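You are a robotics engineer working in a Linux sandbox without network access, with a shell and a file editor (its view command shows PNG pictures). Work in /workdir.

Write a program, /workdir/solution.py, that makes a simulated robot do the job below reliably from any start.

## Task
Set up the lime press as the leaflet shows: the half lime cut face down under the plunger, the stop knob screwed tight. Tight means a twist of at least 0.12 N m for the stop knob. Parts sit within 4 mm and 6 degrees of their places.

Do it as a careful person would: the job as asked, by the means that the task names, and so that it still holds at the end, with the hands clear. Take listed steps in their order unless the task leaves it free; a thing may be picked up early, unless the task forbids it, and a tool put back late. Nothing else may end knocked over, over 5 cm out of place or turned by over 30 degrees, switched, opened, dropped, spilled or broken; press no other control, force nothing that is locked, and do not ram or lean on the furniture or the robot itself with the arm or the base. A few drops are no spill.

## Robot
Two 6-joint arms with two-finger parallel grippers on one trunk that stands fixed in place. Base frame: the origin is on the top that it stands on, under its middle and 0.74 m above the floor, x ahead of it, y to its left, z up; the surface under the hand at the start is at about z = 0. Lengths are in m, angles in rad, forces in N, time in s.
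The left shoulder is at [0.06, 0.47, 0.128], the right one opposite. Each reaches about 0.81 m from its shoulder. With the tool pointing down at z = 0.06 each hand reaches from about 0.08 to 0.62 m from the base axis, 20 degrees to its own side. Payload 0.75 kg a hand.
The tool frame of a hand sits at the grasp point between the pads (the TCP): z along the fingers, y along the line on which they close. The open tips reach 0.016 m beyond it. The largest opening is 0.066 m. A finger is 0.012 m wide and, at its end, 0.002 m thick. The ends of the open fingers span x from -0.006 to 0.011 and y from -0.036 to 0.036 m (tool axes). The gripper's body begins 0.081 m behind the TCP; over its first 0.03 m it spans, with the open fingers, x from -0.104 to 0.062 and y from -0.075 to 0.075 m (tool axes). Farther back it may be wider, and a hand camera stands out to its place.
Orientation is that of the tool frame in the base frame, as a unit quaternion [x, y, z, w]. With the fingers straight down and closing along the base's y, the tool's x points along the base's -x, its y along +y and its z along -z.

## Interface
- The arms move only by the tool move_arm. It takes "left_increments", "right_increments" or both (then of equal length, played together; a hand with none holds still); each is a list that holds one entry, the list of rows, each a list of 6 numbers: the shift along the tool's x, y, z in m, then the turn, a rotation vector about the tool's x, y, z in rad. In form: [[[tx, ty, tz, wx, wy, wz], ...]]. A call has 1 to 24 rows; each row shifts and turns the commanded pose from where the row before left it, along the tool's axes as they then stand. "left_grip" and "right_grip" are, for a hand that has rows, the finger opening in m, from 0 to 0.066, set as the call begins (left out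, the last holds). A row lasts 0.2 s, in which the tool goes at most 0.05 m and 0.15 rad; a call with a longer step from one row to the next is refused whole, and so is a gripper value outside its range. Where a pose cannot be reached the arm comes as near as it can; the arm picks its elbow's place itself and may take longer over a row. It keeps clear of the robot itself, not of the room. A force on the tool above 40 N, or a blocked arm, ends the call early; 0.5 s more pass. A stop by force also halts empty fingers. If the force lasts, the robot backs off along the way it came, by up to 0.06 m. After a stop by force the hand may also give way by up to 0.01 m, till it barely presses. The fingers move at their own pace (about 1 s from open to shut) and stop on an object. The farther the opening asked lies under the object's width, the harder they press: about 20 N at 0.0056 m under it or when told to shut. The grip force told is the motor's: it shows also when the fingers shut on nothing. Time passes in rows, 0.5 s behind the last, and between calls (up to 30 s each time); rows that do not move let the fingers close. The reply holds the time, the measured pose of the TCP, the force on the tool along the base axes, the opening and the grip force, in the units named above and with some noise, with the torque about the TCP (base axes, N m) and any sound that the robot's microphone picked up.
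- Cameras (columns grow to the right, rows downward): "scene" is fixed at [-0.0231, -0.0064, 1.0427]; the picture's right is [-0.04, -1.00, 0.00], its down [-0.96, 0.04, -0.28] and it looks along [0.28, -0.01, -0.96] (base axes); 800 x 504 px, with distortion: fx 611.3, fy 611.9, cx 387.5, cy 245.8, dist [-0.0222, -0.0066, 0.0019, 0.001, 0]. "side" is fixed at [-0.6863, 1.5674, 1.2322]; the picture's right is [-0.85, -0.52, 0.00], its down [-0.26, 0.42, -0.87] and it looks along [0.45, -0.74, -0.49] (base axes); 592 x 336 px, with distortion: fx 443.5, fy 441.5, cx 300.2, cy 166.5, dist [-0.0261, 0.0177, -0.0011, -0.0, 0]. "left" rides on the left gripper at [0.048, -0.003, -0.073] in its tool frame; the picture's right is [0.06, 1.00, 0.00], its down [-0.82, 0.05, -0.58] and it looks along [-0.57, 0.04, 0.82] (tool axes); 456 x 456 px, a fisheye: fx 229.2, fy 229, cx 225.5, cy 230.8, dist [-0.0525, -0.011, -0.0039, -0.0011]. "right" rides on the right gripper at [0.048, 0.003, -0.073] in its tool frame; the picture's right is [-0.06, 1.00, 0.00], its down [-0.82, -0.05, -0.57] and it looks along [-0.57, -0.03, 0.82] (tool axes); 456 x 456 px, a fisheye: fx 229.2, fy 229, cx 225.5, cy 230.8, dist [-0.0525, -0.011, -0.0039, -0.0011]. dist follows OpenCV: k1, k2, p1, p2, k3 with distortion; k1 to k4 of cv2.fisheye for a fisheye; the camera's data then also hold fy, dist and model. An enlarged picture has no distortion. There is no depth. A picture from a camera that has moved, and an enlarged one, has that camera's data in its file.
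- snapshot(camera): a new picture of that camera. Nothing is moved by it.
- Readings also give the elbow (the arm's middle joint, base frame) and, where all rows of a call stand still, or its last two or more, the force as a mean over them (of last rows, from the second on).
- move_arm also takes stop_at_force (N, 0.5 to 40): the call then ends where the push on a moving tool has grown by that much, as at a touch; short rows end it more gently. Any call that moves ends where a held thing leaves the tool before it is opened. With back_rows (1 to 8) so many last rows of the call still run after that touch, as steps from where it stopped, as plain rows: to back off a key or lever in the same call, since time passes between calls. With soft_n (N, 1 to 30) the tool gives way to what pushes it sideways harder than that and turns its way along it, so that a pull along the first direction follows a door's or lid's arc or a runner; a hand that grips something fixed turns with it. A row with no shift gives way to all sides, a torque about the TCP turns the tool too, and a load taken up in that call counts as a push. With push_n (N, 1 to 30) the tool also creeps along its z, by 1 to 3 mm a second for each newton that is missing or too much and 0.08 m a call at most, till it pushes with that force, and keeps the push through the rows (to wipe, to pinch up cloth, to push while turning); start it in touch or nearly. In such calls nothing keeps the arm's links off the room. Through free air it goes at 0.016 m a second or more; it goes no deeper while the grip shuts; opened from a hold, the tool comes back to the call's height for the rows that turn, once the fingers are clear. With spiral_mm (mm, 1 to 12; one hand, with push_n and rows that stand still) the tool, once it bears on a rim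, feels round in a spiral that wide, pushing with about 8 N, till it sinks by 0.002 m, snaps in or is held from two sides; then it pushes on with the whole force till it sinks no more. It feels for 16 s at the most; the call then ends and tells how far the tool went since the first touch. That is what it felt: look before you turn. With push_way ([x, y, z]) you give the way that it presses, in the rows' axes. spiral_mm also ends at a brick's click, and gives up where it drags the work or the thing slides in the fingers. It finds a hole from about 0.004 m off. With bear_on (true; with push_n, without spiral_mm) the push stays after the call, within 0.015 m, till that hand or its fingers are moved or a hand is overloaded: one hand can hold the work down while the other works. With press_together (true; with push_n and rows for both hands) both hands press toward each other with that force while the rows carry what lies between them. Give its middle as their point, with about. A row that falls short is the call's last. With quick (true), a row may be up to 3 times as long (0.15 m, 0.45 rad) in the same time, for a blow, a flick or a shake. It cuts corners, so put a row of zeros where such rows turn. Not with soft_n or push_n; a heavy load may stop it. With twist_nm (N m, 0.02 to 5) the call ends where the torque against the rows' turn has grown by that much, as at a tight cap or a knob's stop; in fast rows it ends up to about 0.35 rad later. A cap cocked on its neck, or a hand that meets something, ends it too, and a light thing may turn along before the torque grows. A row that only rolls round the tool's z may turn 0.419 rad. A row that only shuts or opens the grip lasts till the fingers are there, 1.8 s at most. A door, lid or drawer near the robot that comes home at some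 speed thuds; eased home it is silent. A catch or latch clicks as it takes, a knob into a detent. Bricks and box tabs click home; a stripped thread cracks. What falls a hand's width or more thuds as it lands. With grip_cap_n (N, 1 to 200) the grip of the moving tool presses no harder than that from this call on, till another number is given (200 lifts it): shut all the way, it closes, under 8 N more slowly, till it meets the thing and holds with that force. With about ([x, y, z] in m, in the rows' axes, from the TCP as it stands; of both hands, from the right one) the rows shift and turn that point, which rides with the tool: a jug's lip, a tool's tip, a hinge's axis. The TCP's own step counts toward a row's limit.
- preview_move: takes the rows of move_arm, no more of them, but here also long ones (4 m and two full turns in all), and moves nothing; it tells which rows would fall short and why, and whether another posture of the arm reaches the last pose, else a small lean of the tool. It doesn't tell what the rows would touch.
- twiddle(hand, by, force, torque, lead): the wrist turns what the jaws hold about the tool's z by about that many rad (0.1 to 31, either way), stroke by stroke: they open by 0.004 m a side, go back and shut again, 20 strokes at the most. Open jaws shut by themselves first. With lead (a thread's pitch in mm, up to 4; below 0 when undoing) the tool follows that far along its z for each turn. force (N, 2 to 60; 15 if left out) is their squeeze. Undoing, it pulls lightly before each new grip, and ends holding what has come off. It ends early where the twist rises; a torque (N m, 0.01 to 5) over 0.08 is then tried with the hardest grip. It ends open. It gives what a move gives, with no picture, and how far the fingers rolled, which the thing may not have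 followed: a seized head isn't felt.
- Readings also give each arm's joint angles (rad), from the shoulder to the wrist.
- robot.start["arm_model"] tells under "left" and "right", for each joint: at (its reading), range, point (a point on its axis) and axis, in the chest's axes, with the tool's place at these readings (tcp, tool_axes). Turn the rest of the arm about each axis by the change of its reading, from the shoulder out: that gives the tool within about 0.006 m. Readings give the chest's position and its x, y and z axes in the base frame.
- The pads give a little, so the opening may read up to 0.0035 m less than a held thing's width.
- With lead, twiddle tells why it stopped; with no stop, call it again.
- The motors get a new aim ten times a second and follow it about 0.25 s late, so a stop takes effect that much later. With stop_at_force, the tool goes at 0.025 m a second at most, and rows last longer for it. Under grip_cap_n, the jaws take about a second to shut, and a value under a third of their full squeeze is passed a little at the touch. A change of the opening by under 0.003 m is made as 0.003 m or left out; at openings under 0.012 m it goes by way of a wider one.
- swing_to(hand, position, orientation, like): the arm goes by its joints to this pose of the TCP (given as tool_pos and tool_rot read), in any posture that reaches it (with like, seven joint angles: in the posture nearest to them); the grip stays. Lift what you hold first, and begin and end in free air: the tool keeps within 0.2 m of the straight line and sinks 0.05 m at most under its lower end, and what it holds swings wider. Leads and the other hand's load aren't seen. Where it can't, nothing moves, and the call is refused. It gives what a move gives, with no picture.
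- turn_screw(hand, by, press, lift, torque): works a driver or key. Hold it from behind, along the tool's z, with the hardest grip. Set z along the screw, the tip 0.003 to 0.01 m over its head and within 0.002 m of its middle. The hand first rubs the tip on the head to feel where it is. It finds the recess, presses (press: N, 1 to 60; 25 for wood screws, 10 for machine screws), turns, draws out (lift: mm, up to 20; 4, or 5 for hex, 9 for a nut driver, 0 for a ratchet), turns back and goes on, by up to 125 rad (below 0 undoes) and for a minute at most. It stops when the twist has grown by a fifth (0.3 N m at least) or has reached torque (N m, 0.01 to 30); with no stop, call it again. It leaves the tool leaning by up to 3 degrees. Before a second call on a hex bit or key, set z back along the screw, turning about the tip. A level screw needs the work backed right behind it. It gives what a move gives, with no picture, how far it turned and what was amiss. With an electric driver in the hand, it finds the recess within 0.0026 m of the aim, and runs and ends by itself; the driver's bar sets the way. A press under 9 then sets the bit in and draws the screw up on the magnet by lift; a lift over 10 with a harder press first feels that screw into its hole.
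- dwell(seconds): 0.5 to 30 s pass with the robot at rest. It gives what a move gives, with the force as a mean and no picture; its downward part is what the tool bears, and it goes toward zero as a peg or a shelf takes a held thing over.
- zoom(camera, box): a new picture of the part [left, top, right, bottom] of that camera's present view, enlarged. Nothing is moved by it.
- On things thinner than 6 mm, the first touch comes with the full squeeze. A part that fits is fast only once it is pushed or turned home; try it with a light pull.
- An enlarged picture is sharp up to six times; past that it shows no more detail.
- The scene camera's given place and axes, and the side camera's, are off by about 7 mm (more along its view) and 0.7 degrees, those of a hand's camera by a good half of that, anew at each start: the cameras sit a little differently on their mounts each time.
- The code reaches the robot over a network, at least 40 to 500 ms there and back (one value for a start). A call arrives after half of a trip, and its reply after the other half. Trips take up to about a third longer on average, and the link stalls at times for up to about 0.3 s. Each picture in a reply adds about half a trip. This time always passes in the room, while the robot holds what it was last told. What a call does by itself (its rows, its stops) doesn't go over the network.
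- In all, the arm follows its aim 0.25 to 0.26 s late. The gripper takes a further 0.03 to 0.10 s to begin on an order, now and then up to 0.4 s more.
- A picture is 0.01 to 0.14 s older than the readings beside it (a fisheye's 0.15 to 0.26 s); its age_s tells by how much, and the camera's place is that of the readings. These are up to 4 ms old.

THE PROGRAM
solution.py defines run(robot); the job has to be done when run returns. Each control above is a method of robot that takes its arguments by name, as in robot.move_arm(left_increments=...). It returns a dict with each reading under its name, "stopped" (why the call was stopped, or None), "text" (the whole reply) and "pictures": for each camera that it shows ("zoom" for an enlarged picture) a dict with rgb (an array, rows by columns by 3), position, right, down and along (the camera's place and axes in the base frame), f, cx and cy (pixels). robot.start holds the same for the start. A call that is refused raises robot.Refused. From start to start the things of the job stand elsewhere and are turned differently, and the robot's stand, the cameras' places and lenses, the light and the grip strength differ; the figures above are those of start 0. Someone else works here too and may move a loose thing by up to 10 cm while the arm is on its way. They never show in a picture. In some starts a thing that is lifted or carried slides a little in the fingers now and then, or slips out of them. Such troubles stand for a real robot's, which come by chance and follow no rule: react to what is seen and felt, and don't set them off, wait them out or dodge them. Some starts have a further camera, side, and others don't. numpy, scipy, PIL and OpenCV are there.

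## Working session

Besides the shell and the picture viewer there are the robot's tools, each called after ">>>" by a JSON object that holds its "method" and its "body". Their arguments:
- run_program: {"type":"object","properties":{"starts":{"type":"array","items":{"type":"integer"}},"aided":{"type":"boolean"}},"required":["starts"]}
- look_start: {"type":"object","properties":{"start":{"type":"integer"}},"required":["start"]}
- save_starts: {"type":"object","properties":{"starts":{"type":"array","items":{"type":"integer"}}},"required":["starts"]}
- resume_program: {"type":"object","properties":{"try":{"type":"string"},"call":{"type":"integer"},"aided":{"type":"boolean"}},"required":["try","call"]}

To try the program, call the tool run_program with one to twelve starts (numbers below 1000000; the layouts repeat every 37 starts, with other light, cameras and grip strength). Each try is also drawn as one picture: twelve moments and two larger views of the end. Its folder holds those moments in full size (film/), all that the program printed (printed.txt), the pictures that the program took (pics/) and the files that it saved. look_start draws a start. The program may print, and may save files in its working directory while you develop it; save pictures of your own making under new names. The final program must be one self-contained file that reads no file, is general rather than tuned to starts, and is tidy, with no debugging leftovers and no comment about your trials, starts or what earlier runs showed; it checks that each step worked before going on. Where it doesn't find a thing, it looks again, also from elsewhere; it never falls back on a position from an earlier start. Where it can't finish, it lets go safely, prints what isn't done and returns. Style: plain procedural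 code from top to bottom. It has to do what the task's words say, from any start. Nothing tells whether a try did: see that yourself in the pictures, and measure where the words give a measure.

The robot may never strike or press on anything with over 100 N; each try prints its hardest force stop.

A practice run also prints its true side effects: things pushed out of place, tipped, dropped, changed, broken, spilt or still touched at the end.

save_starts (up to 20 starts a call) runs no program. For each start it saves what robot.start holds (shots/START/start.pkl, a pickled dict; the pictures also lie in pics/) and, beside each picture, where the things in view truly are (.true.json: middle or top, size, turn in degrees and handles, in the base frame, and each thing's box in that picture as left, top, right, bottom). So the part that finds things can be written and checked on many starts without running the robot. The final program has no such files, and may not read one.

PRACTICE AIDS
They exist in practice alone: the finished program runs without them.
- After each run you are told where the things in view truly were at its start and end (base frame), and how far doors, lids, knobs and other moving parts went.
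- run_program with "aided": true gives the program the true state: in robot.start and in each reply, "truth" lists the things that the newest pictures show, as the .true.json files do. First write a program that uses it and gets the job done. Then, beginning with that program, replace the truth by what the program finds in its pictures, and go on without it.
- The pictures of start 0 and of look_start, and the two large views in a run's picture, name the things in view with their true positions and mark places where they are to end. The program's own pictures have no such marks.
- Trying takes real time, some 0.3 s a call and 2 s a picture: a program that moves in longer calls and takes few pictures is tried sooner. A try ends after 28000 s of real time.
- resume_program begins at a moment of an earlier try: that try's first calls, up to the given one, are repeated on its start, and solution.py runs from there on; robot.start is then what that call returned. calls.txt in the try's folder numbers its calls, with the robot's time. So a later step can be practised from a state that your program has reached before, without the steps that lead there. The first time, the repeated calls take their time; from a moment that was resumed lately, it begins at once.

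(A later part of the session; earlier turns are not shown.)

```bash
cd /workdir/dev && ls && cat build.py && python3 build.py x_debug.py && wc -l ../solution.py p*.py
```

```text
D
D.pkl
L
ba.py
build.py
col.py
col2.py
exphead.py
fing.pkl
fing.py
fing2.py
h1.py
herr.pkl
herr.py
herr2.py
k1.py
kin.py
lag.py
lag2.py
lag3.py
lib.py
m1.py
m2.py
m3.py
m4.py
off.py
old
p01_geom.py
p02_arm.py
p03_fit.py
p04_shapes.py
p05_belief.py
p06_move.py
p07_room.py
p08_see.py
p09_travel.py
p10_survey.py
p11_handle.py
p12_knob.py
p13_run.py
plan0.py
plan1.py
resume.py
s1.py
scale.py
selfcol.pkl
shapes0.py
show.py
sub.py
t1.py
t2.py
t3.py
t4.py
ut.py
vt.py
x_data.py
x_debug.py
x_run.py
y.py
y1.py
y_drop.py
yk.py
import sys,glob
parts=sorted(glob.glob('/workdir/dev/p[0-9]*_*.py'))
src=''.join(open(p).read() for p in parts)
for extra in sys.argv[1:]: src+='\n\n'+open(extra).read()
open('/workdir/solution.py','w').write(src)
print(len(src.split('\n')),'lines')
1804 lines
  1803 ../solution.py
    81 p01_geom.py
    56 p02_arm.py
   300 p03_fit.py
    46 p04_shapes.py
   111 p05_belief.py
    98 p06_move.py
    88 p07_room.py
   274 p08_see.py
   107 p09_travel.py
    61 p10_survey.py
   327 p11_handle.py
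   106 p12_knob.py
    38 p13_run.py
    31 plan0.py
    51 plan1.py
  3578 total
```

```bash
cd /workdir/dev && cat p01_geom.py p02_arm.py p03_fit.py
```

```text
import numpy as np
import cv2
from scipy.spatial.transform import Rotation

MM = 0.001
DEG = np.pi / 180
UP = np.array([0.0, 0.0, 1.0])


# ---------------------------------------------------------------- poses

def unit(v):
    return v / np.maximum(np.linalg.norm(v, axis=-1, keepdims=True), 1e-12)


def rot_x(a):
    return np.array([[1, 0, 0], [0, np.cos(a), -np.sin(a)], [0, np.sin(a), np.cos(a)]])


def rot_y(a):
    return np.array([[np.cos(a), 0, np.sin(a)], [0, 1, 0], [-np.sin(a), 0, np.cos(a)]])


def rot_z(a):
    return np.array([[np.cos(a), -np.sin(a), 0], [np.sin(a), np.cos(a), 0], [0, 0, 1]])


def rot_of(vector):
    return cv2.Rodrigues(np.array(vector, float))[0]


def vector_of(rot):
    return Rotation.from_matrix(rot).as_rotvec()


def pose_of(point=(0, 0, 0), rot=np.eye(3)):
    pose = np.eye(4)
    pose[:3, :3] = rot
    pose[:3, 3] = point
    return pose


def inverse(pose):
    return pose_of(-pose[:3, :3].T @ pose[:3, 3], pose[:3, :3].T)


def carry(pose, points):
    return np.asarray(points, float) @ pose[:3, :3].T + pose[:3, 3]


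def nudged(pose, step):
    """The pose shifted by step[:3] and turned about its own origin by step[3:], in the outer axes."""
    return pose_of(pose[:3, 3] + step[:3], rot_of(step[3:]) @ pose[:3, :3])


def shifted(pose, shift):
    return pose_of(pose[:3, 3] + shift, pose[:3, :3])


def gap(goal, pose):
    """The step that nudges pose onto goal."""
    return np.r_[goal[:3, 3] - pose[:3, 3], vector_of(goal[:3, :3] @ pose[:3, :3].T)]


def angle_between(a, b):
    return np.arccos(np.clip(unit(a) @ unit(b), -1, 1))


def turn_onto(a, b):
    """The least rotation that takes direction a to direction b."""
    return rot_of(unit(np.cross(a, b)) * angle_between(a, b))


def heading(v):
    return np.arctan2(v[1], v[0])


def wrapped(a):
    return (a + np.pi) % (2 * np.pi) - np.pi




# ---------------------------------------------------------------- the arms' geometry

SHOULDER = {"left": np.array([0.06, 0.47, 0.128]), "right": np.array([0.06, -0.47, 0.128])}
READ_SIGNS = {"left": np.array([-1, 1, 1, -1, 1, -1]), "right": np.ones(6)}
UPPER_ARM = np.array([0.0595, 0, 0.3])
FOREARM = 0.3
HAND_LENGTH = 0.1998
STRETCH = 0.6005
JOINT_LOW = np.array([-2.0, -1.6, 0.55, -2.6, 0.3, -2.95])
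JOINT_HIGH = np.array([2.0, 1.15, 2.75, 2.6, 2.15, 2.95])


def links_at(hand, q):
    """The elbow, the wrist, the six joint axes and the tool's pose."""
    upper = rot_z(q[0]) @ rot_y(q[1])
    fore = upper @ rot_y(q[2])
    rolled = fore @ rot_z(q[3])
    rot = rolled @ rot_y(q[4]) @ rot_z(q[5])
    elbow = SHOULDER[hand] + upper @ UPPER_ARM
    wrist = elbow + FOREARM * fore[:, 2]
    axes = np.array([UP, upper[:, 1], upper[:, 1], fore[:, 2], rolled[:, 1], rot[:, 2]])
    return elbow, wrist, axes, pose_of(wrist + HAND_LENGTH * rot[:, 2], rot)


def tool_at(hand, q):
    return links_at(hand, q)[3]


def jacobian(hand, q):
    elbow, wrist, axes, tool = links_at(hand, q)
    pivots = np.array([SHOULDER[hand], SHOULDER[hand], elbow, wrist, wrist, wrist])
    return np.c_[np.cross(axes, tool[:3, 3] - pivots), axes].T


def joints_at(hand, tool):
    """The joint angles for a tool pose, elbow up; out of reach, those of the nearly stretched arm."""
    span = tool[:3, 3] - HAND_LENGTH * tool[:3, 2] - SHOULDER[hand]
    upper, bend = np.linalg.norm(UPPER_ARM), np.arctan2(UPPER_ARM[0], UPPER_ARM[2])
    far = min(np.linalg.norm(span), STRETCH)
    at_shoulder = np.arccos(np.clip((upper**2 + far**2 - FOREARM**2) / (2 * upper * far), -1, 1))
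    at_elbow = np.arccos(np.clip((upper**2 + FOREARM**2 - far**2) / (2 * upper * FOREARM), -1, 1))
    swing, lean, fold = heading(span), angle_between(span, UP) - at_shoulder - bend, np.pi - at_elbow + bend
    rest = (rot_z(swing) @ rot_y(lean + fold)).T @ tool[:3, :3]
    return np.array([swing, lean, fold, heading(rest[:, 2]), np.arccos(np.clip(rest[2, 2], -1, 1)),
                     np.arctan2(rest[2, 1], -rest[2, 0])])


def joint_room(q):
    return np.minimum(q - JOINT_LOW, JOINT_HIGH - q)


def pointing(azimuth, tilt):
    """The tool's axes with the fingers leaning from straight down toward the azimuth, the camera under them."""
    return rot_z(azimuth) @ rot_y(np.pi - tilt)
# ---------------------------------------------------------------- outlines

def turned(profile, soft=(), x=0.0):
    """A solid of revolution. The profile (radius, height in mm) runs up the outside; soft corners show no crease."""
    corners = np.array(profile, float) * MM
    raster = np.zeros((800, 160), np.uint8)
    cv2.fillPoly(raster, [np.round(corners / (0.25 * MM) * 16 + [0, 64]).astype(np.int32)], 1, shift=4)
    raster = cv2.erode(raster, np.ones((3, 3), np.uint8), borderType=cv2.BORDER_REPLICATE)
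    sharp = np.array([i not in soft for i in range(len(corners))])
    low, high = corners[:, 1].min(), corners[:, 1].max()
    return {"corners": corners, "sharp": sharp, "at": np.array([x * MM, 0, 0]), "raster": raster > 0,
            "middle": np.array([x * MM, 0, (low + high) / 2]), "size": np.hypot(corners[:, 0].max(), (high - low) / 2)}


def slab(half_x, half_y, bottom, top, rounding):
    """A box with rounded edges, in mm."""
    middle, half = np.array([0, 0, (bottom + top) / 2]) * MM, np.array([half_x, half_y, (top - bottom) / 2]) * MM
    return {"at": middle, "rounding": rounding * MM, "half": half - rounding * MM,
            "middle": middle, "size": np.linalg.norm(half)}


def inside(piece, points):
    p = points - piece["at"]
    if "half" in piece:
        return np.linalg.norm(np.maximum(np.abs(p) - piece["half"], 0), axis=-1) < piece["rounding"] - 0.25 * MM
    col = np.clip(np.hypot(p[..., 0], p[..., 1]) / (0.25 * MM) + 0.5, 0, 159).astype(int)
    row = np.clip(p[..., 2] / (0.25 * MM) + 4.5, 0, 799).astype(int)
    return piece["raster"][row, col]


def along_line(a, b, spacing):
    count = max(1, int(np.linalg.norm(b - a) / spacing))
    share = (np.arange(count)[:, None] + 0.5) / count
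    return a + share * (b - a), np.tile(unit(b - a), (count, 1))


def turned_outline(piece, eye, spacing):
    corners, found = piece["corners"], []
    sides = np.diff(corners, axis=0)
    normals = unit(np.c_[sides[:, 1], -sides[:, 0]])
    reach, bearing = np.hypot(eye[0], eye[1]), heading(eye)
    for i, (radius, height) in enumerate(corners):
        if radius == 0:
            continue
        count = max(12, int(2 * np.pi * radius / spacing))
        turn = bearing + (np.arange(count) + 0.5) * 2 * np.pi / count
        toward = np.c_[reach * np.cos(turn - bearing) - radius, np.full(count, eye[2] - height)]
        before, after = toward @ normals[i - 1] > 0, toward @ normals[i % len(normals)] > 0
        turn = turn[(before | after) if piece["sharp"][i] else (before != after)]
        found.append((np.c_[radius * np.cos(turn), radius * np.sin(turn), np.full(len(turn), height)],
                      np.c_[-np.sin(turn), np.cos(turn), np.zeros(len(turn))]))
    for (r0, z0), (r1, z1), (out, up) in zip(corners, corners[1:], normals):
        cosine = (out * r0 - up * (eye[2] - z0)) / (out * reach) if out > 0.05 else 2
        for turn in (bearing + np.arccos(cosine) * np.array([-1, 1]) if abs(cosine) < 1 else ()):
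            way = np.array([np.cos(turn), np.sin(turn), 0])
            found.append(along_line(r0 * way + z0 * UP, r1 * way + z1 * UP, spacing))
    return found


def slab_outline(piece, eye, spacing):
    found = []
    for axis in range(3):
        way = np.eye(3)[axis]
        for signs in ((1, 1), (1, -1), (-1, 1), (-1, -1)):
            middle = np.insert(np.array(signs, float), axis, 0) * piece["half"]
            for normal in (unit(np.cross(way, eye - middle)) * s for s in (1, -1)):
                if np.all(normal * middle >= 0):
                    centre, half = middle + normal * piece["rounding"], way * piece["half"]
                    found.append(along_line(centre - half, centre + half, spacing))
    return found


def outline(shape, eye, spacing):
    """Points and tangents of the edges of a shape that face the eye (all in the shape's frame)."""
    found = [(np.zeros((0, 3)),) * 2] + shape.get("marks", [])
    for piece in shape.get("pieces", ()):
        edges = (slab_outline if "half" in piece else turned_outline)(piece, eye - piece["at"], spacing)
        found += [(points + piece["at"], tangents) for points, tangents in edges]
    return [np.concatenate(column) for column in zip(*found)]


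def hidden(points, eye, blockers):
    """Which points lie behind one of the blockers, each a shape with its pose."""
    steps = np.r_[0.7, 1.2, 2, 3, np.arange(4.5, 60, 2), np.arange(60, 220, 4)] * MM
    behind = np.zeros(len(points), bool)
    for shape, pose in blockers:
        local = carry(inverse(pose), points)
        ways = unit(carry(inverse(pose), eye) - local)
        for piece in () if shape.get("clear") else shape.get("pieces", ()):
            along = np.sum((piece["middle"] - local) * ways, axis=1, keepdims=True)
            near = ~behind & (np.linalg.norm(local + along * ways - piece["middle"], axis=1) < piece["size"])
            lengths = np.maximum(along[near] - piece["size"], 0) + steps[steps < 2 * piece["size"]]
            behind[near] = inside(piece, local[near, None] + ways[near, None] * lengths[..., None]).any(axis=1)
    return behind


# ---------------------------------------------------------------- pictures

def camera_pose(picture):
    axes = np.column_stack([picture["right"], picture["down"], picture["along"]])
    return pose_of(picture["position"], Rotation.from_matrix(axes).as_matrix())


def view_of(picture, pose):
    """A picture with the pose of its camera, and its brightness and two colour contrasts."""
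    view = dict(picture, pose=pose, blockers=[])
    red, green, blue = cv2.GaussianBlur(picture["rgb"].astype(np.float32), (0, 0), 0.9).transpose(2, 0, 1)
    view["tones"] = np.dstack([(red + green + blue) / 3 + 25, 2.0 * (green - red), 1.0 * (green - blue)])
    view["open"] = np.ones(red.shape, np.uint8)
    if picture.get("model") == "fisheye":
        rows, cols = np.indices(red.shape)
        view["open"][np.hypot(cols - picture["cx"], rows - picture["cy"]) > 0.47 * red.shape[1]] = 0
    return view


def project(view, points):
    p = carry(inverse(view["pose"]), points)
    x, y, z = p[..., 0], p[..., 1], p[..., 2]
    k = view.get("dist")
    if view.get("model") == "fisheye":
        radius = np.maximum(np.hypot(x, y), 1e-9)
        a = np.arctan2(radius, z)
        scale = a * (1 + k[0] * a**2 + k[1] * a**4 + k[2] * a**6 + k[3] * a**8) / radius
        x, y = x * scale, y * scale
    else:
        x, y = x / np.maximum(z, 1e-4), y / np.maximum(z, 1e-4)
        if k is not None:
            rr = np.minimum(x * x + y * y, 2.0)
            scale = 1 + k[0] * rr + k[1] * rr**2 + k[4] * rr**3
            x, y = (x * scale + 2 * k[2] * x * y + k[3] * (rr + 2 * x * x),
                    y * scale + 2 * k[3] * x * y + k[2] * (rr + 2 * y * y))
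    return np.stack([view["cx"] + view["f"] * x, view["cy"] + view.get("fy", view["f"]) * y], axis=-1)


def sampled(image, pixels):
    pixels = pixels.astype(np.float32)
    return cv2.remap(image, pixels[..., 0], pixels[..., 1], cv2.INTER_LINEAR, borderMode=cv2.BORDER_REPLICATE)


def in_sight(view, pixels):
    rows, cols = view["open"].shape
    col, row = np.moveaxis(np.round(np.clip(pixels, -1, 5000)).astype(int), -1, 0)
    within = (col >= 3) & (col < cols - 3) & (row >= 3) & (row < rows - 3)
    return within & (view["open"][np.clip(row, 0, rows - 1), np.clip(col, 0, cols - 1)] > 0)


def cover(view, points, margin=1.0 * MM):
    """Marks the part of a view behind the hull of these points as hidden."""
    local = carry(inverse(view["pose"]), points)
    points = points[local[:, 2] > 5 * MM]
    if len(points) > 2:
        hull = cv2.convexHull(np.clip(project(view, points), -20000, 20000).astype(np.int32))
        cv2.fillConvexPoly(view["open"], hull, 0)
        width = 2 * margin * view["f"] / np.linalg.norm(local, axis=1).mean()
        cv2.polylines(view["open"], [hull], True, 0, max(1, int(width)))


# ---------------------------------------------------------------- fitting a shape to edges

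def trace(view, shape, pose):
    """The shape's edges in a view: pixels, normals, and how a nudge of the pose moves each along its normal."""
    eye = carry(inverse(pose), view["pose"][:3, 3])
    spacing = max(1.0 * MM, 4 * np.linalg.norm(eye) / view["f"])
    points, tangents = outline(shape, eye, spacing)
    points, tangents = carry(pose, points), tangents @ pose[:3, :3].T
    shown = ~hidden(points, view["pose"][:3, 3], [(shape, pose)] + view["blockers"])
    points, tangents = points[shown], tangents[shown]
    pixels = project(view, points)
    slopes = np.stack([project(view, points + 1e-5 * way) - pixels for way in np.eye(3)], axis=-1) / 1e-5
    along = np.einsum("nij,nj->ni", slopes, tangents)
    keep = in_sight(view, pixels) & (np.linalg.norm(along, axis=1) > 0.25 * np.linalg.norm(slopes, axis=(1, 2)))
    normals = unit(along[keep])[:, ::-1] * [1, -1]
    shift = np.einsum("ni,nij->nj", normals, slopes[keep])
    return pixels[keep], normals, np.c_[shift, np.cross(points[keep] - pose[:3, 3], shift)]


def crossings(view, pixels, normals, reach, faint):
    """Offsets and strengths (0 to 1) of the picture's edges along each normal."""
    offsets = np.arange(-reach - 2, reach + 3)
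    line = pixels[:, None] + offsets[:, None] * normals[:, None]
    side = normals[:, None, ::-1] * [1, -1]
    tones = sum(sampled(view["tones"], line + s * side) for s in (-2, -1, 0, 1, 2)) / 5
    slope = np.linalg.norm(tones[:, 2:] - tones[:, :-2], axis=2) / 2
    before, here, after = slope[:, :-2], slope[:, 1:-1], slope[:, 2:]
    peak = (here > before) & (here >= after)
    places = offsets[2:-2] + np.where(peak, 0.5 * (after - before) / np.maximum(2 * here - before - after, 1e-9), 0)
    return places, peak * here**3 / (here**3 + (faint * tones[:, 2:-2, 0])**3)


def edge_maps(view, shrink, faint):
    """Edge strength for eight directions in a shrunk picture."""
    tones = cv2.resize(view["tones"], None, fx=1 / shrink, fy=1 / shrink, interpolation=cv2.INTER_AREA)
    tones = cv2.GaussianBlur(tones, (0, 0), 0.7)
    gx, gy = cv2.Sobel(tones, -1, 1, 0, scale=1 / 8), cv2.Sobel(tones, -1, 0, 1, scale=1 / 8)
    whole = np.sum(gx * gx + gy * gy, axis=2) + 1e-9
    maps = []
    for a in np.arange(8) * np.pi / 8:
        part = np.sum((gx * np.cos(a) + gy * np.sin(a))**2, axis=2)
        strength = ((part / whole)**3 * part / (part + (faint * tones[..., 0])**2)).astype(np.float32)
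        maps.append(cv2.GaussianBlur(strength, (0, 0), 0.8) - 0.7 * cv2.GaussianBlur(strength, (0, 0), 4))
    return np.array(maps)


def first_guesses(view, shape, expected, doubt, tries):
    """Poses drawn from the doubt, each shifted across the line of sight to where its outline best covers edges."""
    pixels = trace(view, shape, expected)[0]
    if len(pixels) < 12:
        return []
    across = view["pose"][:3, :2]
    slopes = (project(view, expected[:3, 3] + 1e-4 * across.T) - project(view, expected[:3, 3])).T / 1e-4
    shrink = max(1.0, np.ptp(pixels, axis=0).max() / 70)
    spread = np.sqrt(np.linalg.eigvalsh(slopes @ across.T @ doubt[:3, :3] @ across @ slopes.T)[-1])
    steps = int(min(2.5 * spread / shrink + 2, 45))
    maps = np.pad(edge_maps(view, shrink, 2 * shape.get("faint", 0.015)), [(0, 0)] + [(steps + 2, steps + 2)] * 2)
    draws = np.random.default_rng(0).multivariate_normal(np.zeros(6), doubt, tries)
    draws[0] = 0
    draws[:, :3] -= 0.6 * draws[:, :3] @ across @ across.T
    found = []
    for seed in (nudged(expected, draw) for draw in draws):
        spots, normals, _ = trace(view, shape, seed)
        ways = np.round(np.arctan2(normals[:, 1], normals[:, 0]) / (np.pi / 8)).astype(int) % 8
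        score = np.zeros((2 * steps + 1, 2 * steps + 1), np.float32)
        for way, (col, row) in zip(ways, np.round((spots + 0.5) / shrink + 1.5).astype(int)):
            score += maps[way, row:row + 2 * steps + 1, col:col + 2 * steps + 1]
        peaks = np.argwhere(score == cv2.dilate(score, np.ones((5, 5))))
        for row, col in peaks[np.argsort(-score[tuple(peaks.T)])[:2]]:
            shift = across @ np.linalg.solve(slopes, np.array([col - steps, row - steps]) * shrink)
            found.append((score[row, col] / max(len(spots), len(pixels)), shifted(seed, shift)))
    return [pose for _, pose in sorted(found, key=lambda pair: -pair[0])[:2 + tries // 6]]


def match_holes(view, holes, expected):
    """Finds a flat pattern of holes, which begins with the middle one and the six round it, among the dark spots
    near its expected place. Gives the poses that could look like this."""
    plane = np.dstack([*np.mgrid[-150:150, -150:150] * 0.3 * MM, np.full((300, 300), holes[0, 2])])
    light = np.log(sampled(view["tones"], project(view, carry(expected, plane)))[..., 0])
    dark = cv2.GaussianBlur(light, (0, 0), 8) - cv2.GaussianBlur(light, (0, 0), 3)
    dots, best = plane[(dark == cv2.dilate(dark, np.ones((13, 13)))) & (dark > 0.02)], (0.55 * len(holes),)
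    for middle in dots if len(dots) > 20 else ():
        six = dots[np.argsort(np.linalg.norm(dots - middle, axis=1))[1:7]]
        hits, found = np.arange(7), np.array([middle] + sorted(six, key=lambda dot: heading(dot - middle)))
        for _ in range(3):
            apart = np.linalg.norm((holes @ np.linalg.lstsq(holes[hits], found, rcond=None)[0])[:, None] - dots, axis=2)
            hits = np.flatnonzero(apart.min(axis=1) < 2 * MM)
            found = dots[apart[hits].argmin(axis=1)]
        score = np.exp(-(apart.min(axis=1) / (1.5 * MM))**2).sum() - len(hits) + len(np.unique(found, axis=0))
        if score > best[0]:
            best = score, hits, carry(inverse(view["pose"]) @ expected, found)
    if len(best) == 1:
        return []
    _, turns, shifts, _ = cv2.solvePnPGeneric(holes[best[1]] - holes[0], best[2][:, :2] / best[2][:, 2:], np.eye(3), None,
                                              flags=cv2.SOLVEPNP_IPPE)
    return [view["pose"] @ pose_of(shift.ravel(), rot_of(turn)) @ pose_of(-holes[0]) for turn, shift in zip(turns, shifts)]


def refine(views, shape, pose, expected, trust, widths):
    """Pulls the outline onto the edges, narrowing the band it looks in. Gives the pose, the share of the
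    outline that lies on edges and the information matrix of the pose."""
    share, information = 0.0, trust
    for width in widths:
        bands = []
        for view in views:
            pixels, normals, slopes = trace(view, shape, pose)
            if len(pixels):
                bands.append((slopes, *crossings(view, pixels, normals, int(3 * width + 2), shape.get("faint", 0.015))))
        if sum(len(band[0]) for band in bands) < 12:
            return pose, 0.0, trust
        slopes, places, strengths = (np.concatenate(column) for column in zip(*bands))
        step, pull = np.zeros(6), gap(expected, pose)
        for _ in range(6):
            weights = strengths * np.exp(-0.5 * ((places - (slopes @ step)[:, None]) / width)**2)
            total = weights.sum(axis=1)
            aims = (weights * places).sum(axis=1) / (total + 1e-9)
            belief = total / (total + 0.15) / (10 * width**2)
            information = trust + slopes.T @ (slopes * belief[:, None])
            step = np.linalg.solve(information, slopes.T @ (belief * aims) + trust @ pull)
        pose, share = nudged(pose, step), weights.max(axis=1).mean()
    return pose, share, information


def doubt_of(shift, turn):
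    """The covariance of a pose from the spreads (one number or three each) of its place and its turn."""
    return np.diag(np.r_[np.broadcast_to(shift, 3), np.broadcast_to(turn, 3)]**2)


def fit(views, shape, expected, doubt, tries=0):
    """The best fit of a shape near the expected pose, searched for from so many seeds in the first view."""
    trust, rough = np.linalg.inv(doubt), []
    for pose in match_holes(views[0], shape["holes"], expected) if "holes" in shape else ():
        spin = pose_of(rot=rot_z(heading(turn_onto(pose[:3, 2], expected[:3, 2]) @ pose[:3, 0] @ expected[:3, :3])))
        edges = [(hole + 1.55 * MM * way, np.cross(UP, way)) for hole in carry(spin, shape["holes"])
                 for way in (rot_z(a * np.pi / 2)[:, 0] for a in range(4))]
        pierced = dict(shape, marks=[np.array(edges).transpose(1, 0, 2)])
        rough.append((*refine(views, pierced, pose @ inverse(spin), expected, trust, (1.2, 1.2))[:2], pierced))
    if not any(share > 0.7 for _, share, _ in rough):
        for pose in [expected] + (first_guesses(views[0], shape, expected, doubt, tries) if tries else []):
            rough.append((*refine(views, shape, pose, expected, trust, (5, 3, 2, 1.4))[:2], shape))
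    marks = [share - 0.002 * gap(expected, pose) @ trust @ gap(expected, pose) for pose, share, _ in rough]
    pose, _, shape = rough[np.argmax(marks)]
    return refine(views, shape, pose, expected, trust, (1.2, 1.0))
```

```bash
cd /workdir/dev && cat p04_shapes.py p05_belief.py p06_move.py p07_room.py
```

```text
# ---------------------------------------------------------------- the parts (mm, from the middle of the underside)

POST_X = 65.2 * MM
POST = [(0, 16.5), (8.8, 16.5), (8.8, 22.6), (5, 22.6)]
SLEEVE = [(5.9, 0), (12, 0), (12, 29.4), (5.9, 29.4), (5.9, 0)]
DOME = [(22.3 * np.cos(a), 2.5 + 22.8 * np.sin(a)) for a in np.arange(0, 90, 10) * DEG]
HOLES = np.array([rot_z(a)[:, 0] * 6.53 * ring + 14.4 * UP
                  for ring in range(4) for a in np.arange(0, 360, 60 / max(ring, 0.1)) * DEG]) * MM
PITH = np.array([(rot_z(a)[:, 0] * 18.6 * MM, rot_z(a)[:, 1]) for a in np.arange(0, 360, 5) * DEG]).transpose(1, 0, 2)
SHAPES = {
    "base": {"pieces": [
        slab(87.5, 57.5, 0.4, 16.5, 3.2),
        turned([(0, 15.5), (32.2, 15.5), (32.2, 16.5), (32.2, 23.7), (28.2, 23.7), (26.2, 21.6), (26.2, 16.5),
                (0, 16.5)], soft=(1,)),
        turned(POST + [(5, 176), (2.5, 180), (0, 180)], soft=(3, 4), x=-65.2),
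        turned(POST + [(5, 170), (3.8, 172), (2.95, 172), (2.95, 181.4), (2, 183), (0, 183)], soft=(3, 4, 6, 7),
               x=65.2)]},
    "glass": {"clear": True, "faint": 0.006,
              "pieces": [turned([(0, 0), (25.3, 0), (26, 60), (23, 60), (22.1, 6.3), (0, 6.3)])]},
    "collar": {"pieces": [turned([(12, 0), (19.6, 0), (22.7, 3.8), (22.7, 7), (29, 7), (29, 22), (25.4, 22),
                                  (24.5, 21), (24.5, 12), (12, 3), (12, 0)], soft=(2, 3))]},
    "strainer": {"pieces": [turned([(0, 0), (20.5, 0), (24.3, 3.8), (24.3, 7.2), (29, 7.2), (29, 18), (25.9, 18),
                                    (25.9, 13.2), (0, 13.2)], soft=(2, 3))], "holes": HOLES},
    "lime": {"pieces": [turned([(0, 0), (22.3, 0)] + DOME + [(0, 25.3)], soft=range(2, 13))], "marks": [PITH]},
    "bar": {"pieces": [
        slab(56.7, 10.7, 16.2, 29.3, 2), turned(SLEEVE, x=65), turned(SLEEVE, x=-65),
        turned([(0, 0), (22, 0), (22, 8.1), (19.1, 12.2), (10, 18), (10, 41), (19.8, 46), (19.8, 57), (17.5, 60),
                (0, 64)], soft=range(2, 10))]},
    "knob": {"pieces": [turned([(0, 0), (9, 0), (9, 14), (12.9, 14), (13.87, 15), (13.87, 25), (11.2, 27.5), (0, 27.9)],
                               soft=range(3, 8))]},
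    "board": {"pieces": [slab(130, 110, 0, 10, 1)]},
}
POST_TIPS = [{"pieces": [turned([(5, 10)] + top, soft=range(7))], "faint": 0.01} for top in (
    [(5, 20), (3.8, 22), (2.95, 22), (2.95, 31.4), (2, 33), (0, 33)], [(5, 26), (2.5, 30), (0, 30)])]

FINGER_EDGES = np.array([[(4.5, -0.6, 16), (-4.6, 0.5, 16)], [(-2.5, 0.1, 14.2), (-23.9, 6, -45)],
                         [(8.5, 2.5, 14.8), (14.6, 14.9, -15)]]) * MM
FINGER_HULL = np.array([(7, -0.8, 16.5), (-6, 0.5, 16.5), (-2, 0, 16), (8.5, 2, 16.5), (-28, 7, -56), (30, 5, -56),
                        (22, 27, -44), (38, 10, -55), (38, 60, -55), (-28, 45, -70)]) * MM


def at_fingers(points, width):
    """Points of one finger, given from its pad, for both fingers at this opening (tool frame)."""
    return [(points + [0, width / 2, 0]) * [1, side, 1] for side in (1, -1)]


# ---------------------------------------------------------------- what is known: one Kalman filter
# It holds each arm's joint offsets, the slack that these leave at the hand, the scene camera and the things.

BLOCKS = ["left", "left slack", "right", "right slack", "scene"] + list(SHAPES)
SLACK = doubt_of(1.2 * MM, 0.3 * DEG)
ON_TABLE = doubt_of((8 * MM, 8 * MM, 0.1 * MM), (0.03 * DEG, 0.03 * DEG, 4 * DEG))
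belief = {}
spread = np.zeros((6 * len(BLOCKS), 6 * len(BLOCKS)))
arms = {}
now = {}


def block(name):
    return slice(6 * BLOCKS.index(name), 6 * BLOCKS.index(name) + 6)


def believe(name, value, doubt):
    """Starts anew with one block."""
    belief[name] = value
    spread[block(name), :] = spread[:, block(name)] = 0
    spread[block(name), block(name)] = doubt


def loosen(name, doubt):
    spread[block(name), block(name)] += doubt


def tie(name, links):
    """Lets a block share the doubt of links @ state."""
    mix = np.eye(len(spread))
    mix[block(name)] += links
    spread[:] = mix @ spread @ mix.T


def forget_slack(hand, distance):
    """The slack changes as the arm moves on."""
    kept, name = np.exp(-distance / 0.25), hand + " slack"
    belief[name] *= kept
    spread[block(name), :] *= kept
    spread[:, block(name)] *= kept
    loosen(name, (1 - kept**2) * SLACK)


def learn(links, step, before, after):
    """Takes in that links @ state is off by step, and is now known with the doubt after instead of before."""
    gain = spread @ links.T @ np.linalg.inv(before)
    spread[:] += gain @ (after - before) @ gain.T
    for name, value in belief.items():
        change = gain[block(name)] @ step
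        belief[name] = nudged(value, change) if value.ndim == 2 else value + change


def joints(hand):
    """The joint readings, made finer with the reading of the tool's place."""
    q = np.array(now["reading"][hand + "_joint angles"])[[0, 1, 3, 4, 5, 6]] * READ_SIGNS[hand]
    miss = now["reading"][hand + "_tool_pos"] - tool_at(hand, q)[:3, 3]
    return q + np.linalg.pinv(jacobian(hand, q)[:3]) @ miss


def true_tool(hand, q=None):
    return nudged(tool_at(hand, (joints(hand) if q is None else q) + belief[hand]), belief[hand + " slack"])


def joints_for(hand, tool):
    """The joint readings at which the tool truly has this pose."""
    return joints_at(hand, nudged(tool, -belief[hand + " slack"])) - belief[hand]


def opening(hand):
    return now["reading"][hand + "_gripper_width"]


def true_camera(camera):
    return belief["scene"] if camera == "scene" else true_tool(camera) @ arms[camera]["mount"]


def links_of(camera, name):
    """How the state moves a thing as this camera sees it."""
    pivot = belief["scene"] if camera == "scene" else true_tool(camera)
    lever = -np.eye(6)
    lever[:3, 3:] = np.cross(pivot[:3, 3] - belief[name][:3, 3], np.eye(3))
    links = np.zeros((6, len(spread)))
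    links[:, block(name)] = np.eye(6)
    if camera == "scene":
        links[:, block("scene")] = lever
    else:
        links[:, block(camera)] = lever @ jacobian(camera, joints(camera) + belief[camera])
        links[:, block(camera + " slack")] = lever
    return links


def begin(robot):
    """Sets up the filter, and finds where each hand's camera sits from the fingers in its first picture."""
    now.clear()
    belief.clear()
    now.update(robot=robot, reading=robot.start, room=[], placed=[])
    believe("scene", camera_pose(robot.start["pictures"]["scene"]), doubt_of((5 * MM, 5 * MM, 9 * MM), 0.6 * DEG))
    offsets = np.diag([0.8, 1.2, 1.8, 4.5, 1.8, 4.0]) * DEG
    offsets[0, 3] = -0.39 * offsets[3, 3]
    for hand in SHOULDER:
        believe(hand, np.zeros(6), offsets @ offsets.T)
        believe(hand + " slack", np.zeros(6), SLACK)
        picture = robot.start["pictures"].get(hand) or robot.snapshot(camera=hand)["pictures"][hand]
        mount = inverse(true_tool(hand)) @ camera_pose(picture)
        edges = np.concatenate(at_fingers(FINGER_EDGES, opening(hand)))
        fingers = {"marks": [along_line(a, b, 1.5 * MM) for a, b in edges], "faint": 0.05}
        seen = fit([view_of(picture, mount)], fingers, np.eye(4), doubt_of(5 * MM, 0.3 * DEG), 30)[0]
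        arms[hand] = {"mount": inverse(seen) @ mount, "command": joints(hand), "trim": np.zeros(6), "adrift": False,
                      "held": None}


# ---------------------------------------------------------------- moving

def friction_band(hand, q):
    """How far each joint's command has to lead before it turns backward, and forward."""
    reach = np.linalg.norm((links_at(hand, q)[1] - SHOULDER[hand])[:2])
    return -np.array([3.5, 2 + 52 * reach, 14, 2, 4, 2.5]) / 1000, np.array([3.5, 0, 0, 2, 4, 2.5]) / 1000


def steps_between(hand, a, b, pace):
    """Joint angles from a (left out) to b, at most pace apart at the tool."""
    way = gap(tool_at(hand, b), tool_at(hand, a))
    count = int(max(np.linalg.norm(way[:3]), 0.3 * np.linalg.norm(b - a), 0.3 * np.linalg.norm(way[3:])) / pace) + 1
    return list(np.linspace(a, b, count + 1)[1:])


def send(hand, commands, **options):
    """Plays joint commands as rows. Gives whether they ran to the end."""
    arm = arms[hand]
    poses = [tool_at(hand, arm["command"])]
    for a, b in zip([arm["command"]] + commands, commands):
        poses += [tool_at(hand, q) for q in steps_between(hand, a, b, 42 * MM)]
    steps = [inverse(a) @ b for a, b in zip(poses, poses[1:])]
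    rows = [np.r_[step[:3, 3], vector_of(step[:3, :3])].tolist() for step in steps] + [[0.0] * 6]
    arm["command"] = (commands or [arm["command"]])[-1]
    for first in range(0, len(rows), 24):
        now["reading"] = now["robot"].move_arm(**{hand + "_increments": [rows[first:first + 24]]}, **options)
        astray = gap(tool_at(hand, arm["command"]), tool_at(hand, joints(hand)))
        lost = first + 24 >= len(rows) and (np.linalg.norm(astray[:3]) > 0.045 or np.linalg.norm(astray[3:]) > 0.12)
        if now["reading"]["stopped"] or "out of reach" in now["reading"]["text"] or lost:
            arm.update(command=joints(hand), trim=np.zeros(6), adrift=True)
            return False
    return True


def follow(hand, path, touching=False, **options):
    """Moves through joint readings, leading each joint by its friction, and learns from where it comes to rest."""
    arm, start = arms[hand], joints(hand)
    lead, commands = arm["command"] - start, []
    for before, q in zip([start] + path, path):
        back, forth = friction_band(hand, q) + arm["trim"]
        lead = np.clip(lead + 12 * (q - before), back, forth)
        commands.append(q + lead)
    through = send(hand, commands, **options)
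    end = joints(hand)
    forget_slack(hand, 0.3 * np.linalg.norm(end - start))
    if through and not touching:
        lag, last_way = arm["command"] - end, path[-1] - ([start] + path)[-2]
        sliding = (np.abs(end - start) > 0.004) & (np.abs(last_way) > 0.002) & ((end - start) * last_way > 0)
        change = np.where(sliding, 0.55 * (lag - np.where(last_way > 0, forth, back)), lag - np.clip(lag, back, forth))
        arm["trim"] = np.clip(arm["trim"] + change, -0.02, 0.02)
    return through


def in_reach(hand, tool):
    return joint_room(joints_for(hand, tool)).min() > -0.05


def straight(hand, start, goal, pace):
    """Joint readings along the straight way between two tool poses, as far as the arm reaches."""
    way, path = gap(goal, start), []
    count = int(max(np.linalg.norm(way[:3]), 0.3 * np.linalg.norm(way[3:])) / pace) + 1
    for pose in (nudged(start, way * (i + 1) / count) for i in range(count)):
        if not in_reach(hand, pose):
            break
        path.append(joints_for(hand, pose))
    return path or [joints_for(hand, start)]


def glide(hand, goal, pace=8 * MM, **options):
    return follow(hand, straight(hand, true_tool(hand), goal, pace), **options)


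def is_near(hand, goal, within):
    """Whether the tool is at a pose. Its height counts less."""
    miss = gap(goal, true_tool(hand))
    return np.linalg.norm(miss[:3] * [1, 1, 0.6]) < within and np.linalg.norm(miss[3:]) < 14 * within


def settle(hand, goal, within, tries=3):
    """Brings the tool to rest at a pose. It always comes from above, so that the joints slide rather than jerk."""
    for _ in range(tries if in_reach(hand, goal) else 0):
        if is_near(hand, goal, within):
            break
        path = straight(hand, true_tool(hand), shifted(goal, 11 * MM * UP), 5 * MM)
        if not follow(hand, path + path[-1:] + straight(hand, true_tool(hand, path[-1]), goal, 3 * MM)):
            return False
    return is_near(hand, goal, 3 * within)


def set_fingers(hand, width, force=200):
    """Opens or shuts the fingers, and waits till they rest."""
    for _ in range(4):
        before = opening(hand)
        send(hand, [arms[hand]["command"]] * 3, grip_cap_n=force, **{hand + "_grip": float(np.clip(width, 0, 0.066))})
        if abs(opening(hand) - before) < 0.4 * MM or abs(opening(hand) - width) < 1 * MM:
            break


# ---------------------------------------------------------------- keeping clear

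# Upright solids in mm: x of the middle, half lengths in x and y, a radius round these, and the height.
BODIES = {
    "base": [(0, 87.5, 57.5, 0, 16.5), (0, 0, 0, 32.2, 23.7), (-65.2, 0, 0, 5, 180), (65.2, 0, 0, 5, 183)],
    "board": [(0, 130, 110, 0, 10)],
    "glass": [(0, 0, 0, 26, 60)],
    "collar": [(0, 0, 0, 29, 22)],
    "strainer": [(0, 0, 0, 29, 18)],
    "lime": [(0, 0, 0, 22.5, 25.5)],
    "bar": [(0, 65, 0, 12, 29.4), (0, 0, 0, 20, 64)],
    "knob": [(0, 0, 0, 14, 28)],
}
TABLE = (pose_of((0, 0, -0.1)), (0, 2000, 2000, 0, 100))
ROBOT = [(np.eye(4), body) for body in ((0, 0, 0, 62, 66), (0, 0, 0, 36, 120), (-15, 0, 0, 20, 1200))] + [
    (pose_of(at * [1, 1, 0]), body) for at in SHOULDER.values() for body in ((0, 18, 18, 98, 94), (0, 0, 0, 75, 180))]


def tapered(near, far, spacing=9):
    """Points on the faces of a box between two rectangles, each given as z, x from, x to, y from, y to in mm."""
    ends = np.array([near, far], float)
    sizes = np.abs([ends[:, 2] - ends[:, 1], ends[:, 4] - ends[:, 3], ends[::-1, 0] - ends[:, 0]]).max(axis=1)
    grid = np.stack(np.meshgrid(*[np.linspace(0, 1, int(size / spacing) + 2) for size in sizes]), -1).reshape(-1, 3)
    u, v, w = grid[((grid == 0) | (grid == 1)).any(axis=1)].T
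    z, x0, x1, y0, y1 = (ends[0] + w[:, None] * (ends[1] - ends[0])).T
    return np.c_[x0 + u * (x1 - x0), y0 + v * (y1 - y0), z] * MM


FINGER_SKIN = np.concatenate([tapered((16, -6, 6, 0, 2.5), (-4, -13, 13, 1, 9), 5),
                              tapered((-4, -13, 13, 1, 9), (-45, -27, 28, 4, 23)),
                              tapered((-45, -28, 29, 0, 23), (-81, -21, 21, 0, 23), 12)])
HAND_SKIN = np.concatenate([tapered((-79, -21, 21, -75, 75), (-106, -34, 34, -75, 75)),
                            tapered((-68, 42, 62, -10, 10), (-93, 20, 64, -10, 10)),
                            tapered((-92, -108, -30, -23, 23), (-147, -108, -30, -23, 23), 12),
                            tapered((-100, -35, 35, -35, 35), (-135, -35, 35, -35, 35), 12),
                            tapered((-135, -45, 45, -45, 45), (-235, -45, 45, -45, 45), 14)])


def solids(leaving_out=(), also=()):
    """The known things and the room, as rows for distances()."""
    held = [arm["held"][0] for arm in arms.values() if arm["held"]]
    things = [(belief[name], body) for name in BODIES for body in BODIES[name]
              if name in belief and name not in leaving_out and name not in held]
    things += [TABLE] + ROBOT + now["room"] + list(also)
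    frames = [inverse(pose @ pose_of(np.array([body[0], 0, body[4] / 2]) * MM))[:3] for pose, body in things]
    return np.array(frames, np.float32), (np.array([body[1:] for _, body in things]) * MM).astype(np.float32)


def distances(things, points):
    """From each solid to each point."""
    frames, sizes = things
    x, y, z = np.abs(frames[:, :, :3] @ points.T.astype(np.float32) + frames[:, :, 3:]).transpose(1, 0, 2)
    x, y, z = x - sizes[:, :1], y - sizes[:, 1:2], z - sizes[:, 3:] / 2
    out = np.sqrt(np.maximum(x, 0)**2 + np.maximum(y, 0)**2) + np.minimum(np.maximum(x, y), 0) - sizes[:, 2:3]
    return np.sqrt(np.maximum(out, 0)**2 + np.maximum(z, 0)**2) + np.minimum(np.maximum(out, z), 0)


def skin_of(name):
    """Points round the solids of a thing, in its own frame."""
    ways = np.array([(np.cos(a), np.sin(a)) for a in np.arange(0.5, 16) * np.pi / 8])
    return np.array([(x + half_x * reach * np.sign(u) + radius * u, half_y * np.sign(v) + radius * v, z)
                     for x, half_x, half_y, radius, top in BODIES[name] for u, v in ways
                     for z in np.linspace(0, top, 3) for reach in ((0.4, 0.7, 1) if half_x else (1,))]) * MM


def hand_skin(width, held=None):
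    return np.concatenate([HAND_SKIN] + at_fingers(FINGER_SKIN, width)
                          + ([carry(held[1], skin_of(held[0]))] if held else []))


def clearances(hand, q, skin, things):
    """The room between the arm and each solid, beyond an allowance that grows away from the fingertips."""
    elbow, wrist, _, _ = links_at(hand, q + belief[hand])
    points = np.concatenate([carry(true_tool(hand, q), skin), np.linspace(wrist, elbow, 10)])
    allowance = np.r_[0.04 * np.linalg.norm(skin - 15 * MM * UP, axis=1), np.full(10, 50 * MM)]
    return (distances(things, points) - allowance).min(axis=1)


def awkwardness(hand, tools, skin, things):
    """About 1 for each solid or joint limit that leaves no room at one of these poses; far more for a collision."""
    postures = [joints_for(hand, tool) for tool in tools]
    limits = np.min([joint_room(q) for q in postures], axis=0)
    if limits.min() < 0:
        return 1e6
    room = np.min([clearances(hand, q, skin, things) for q in postures], axis=0)
    return np.exp(-limits / 0.08).sum() + np.exp(-room / (4 * MM)).sum() + 0.3 * np.exp(-room / (15 * MM)).sum()
```

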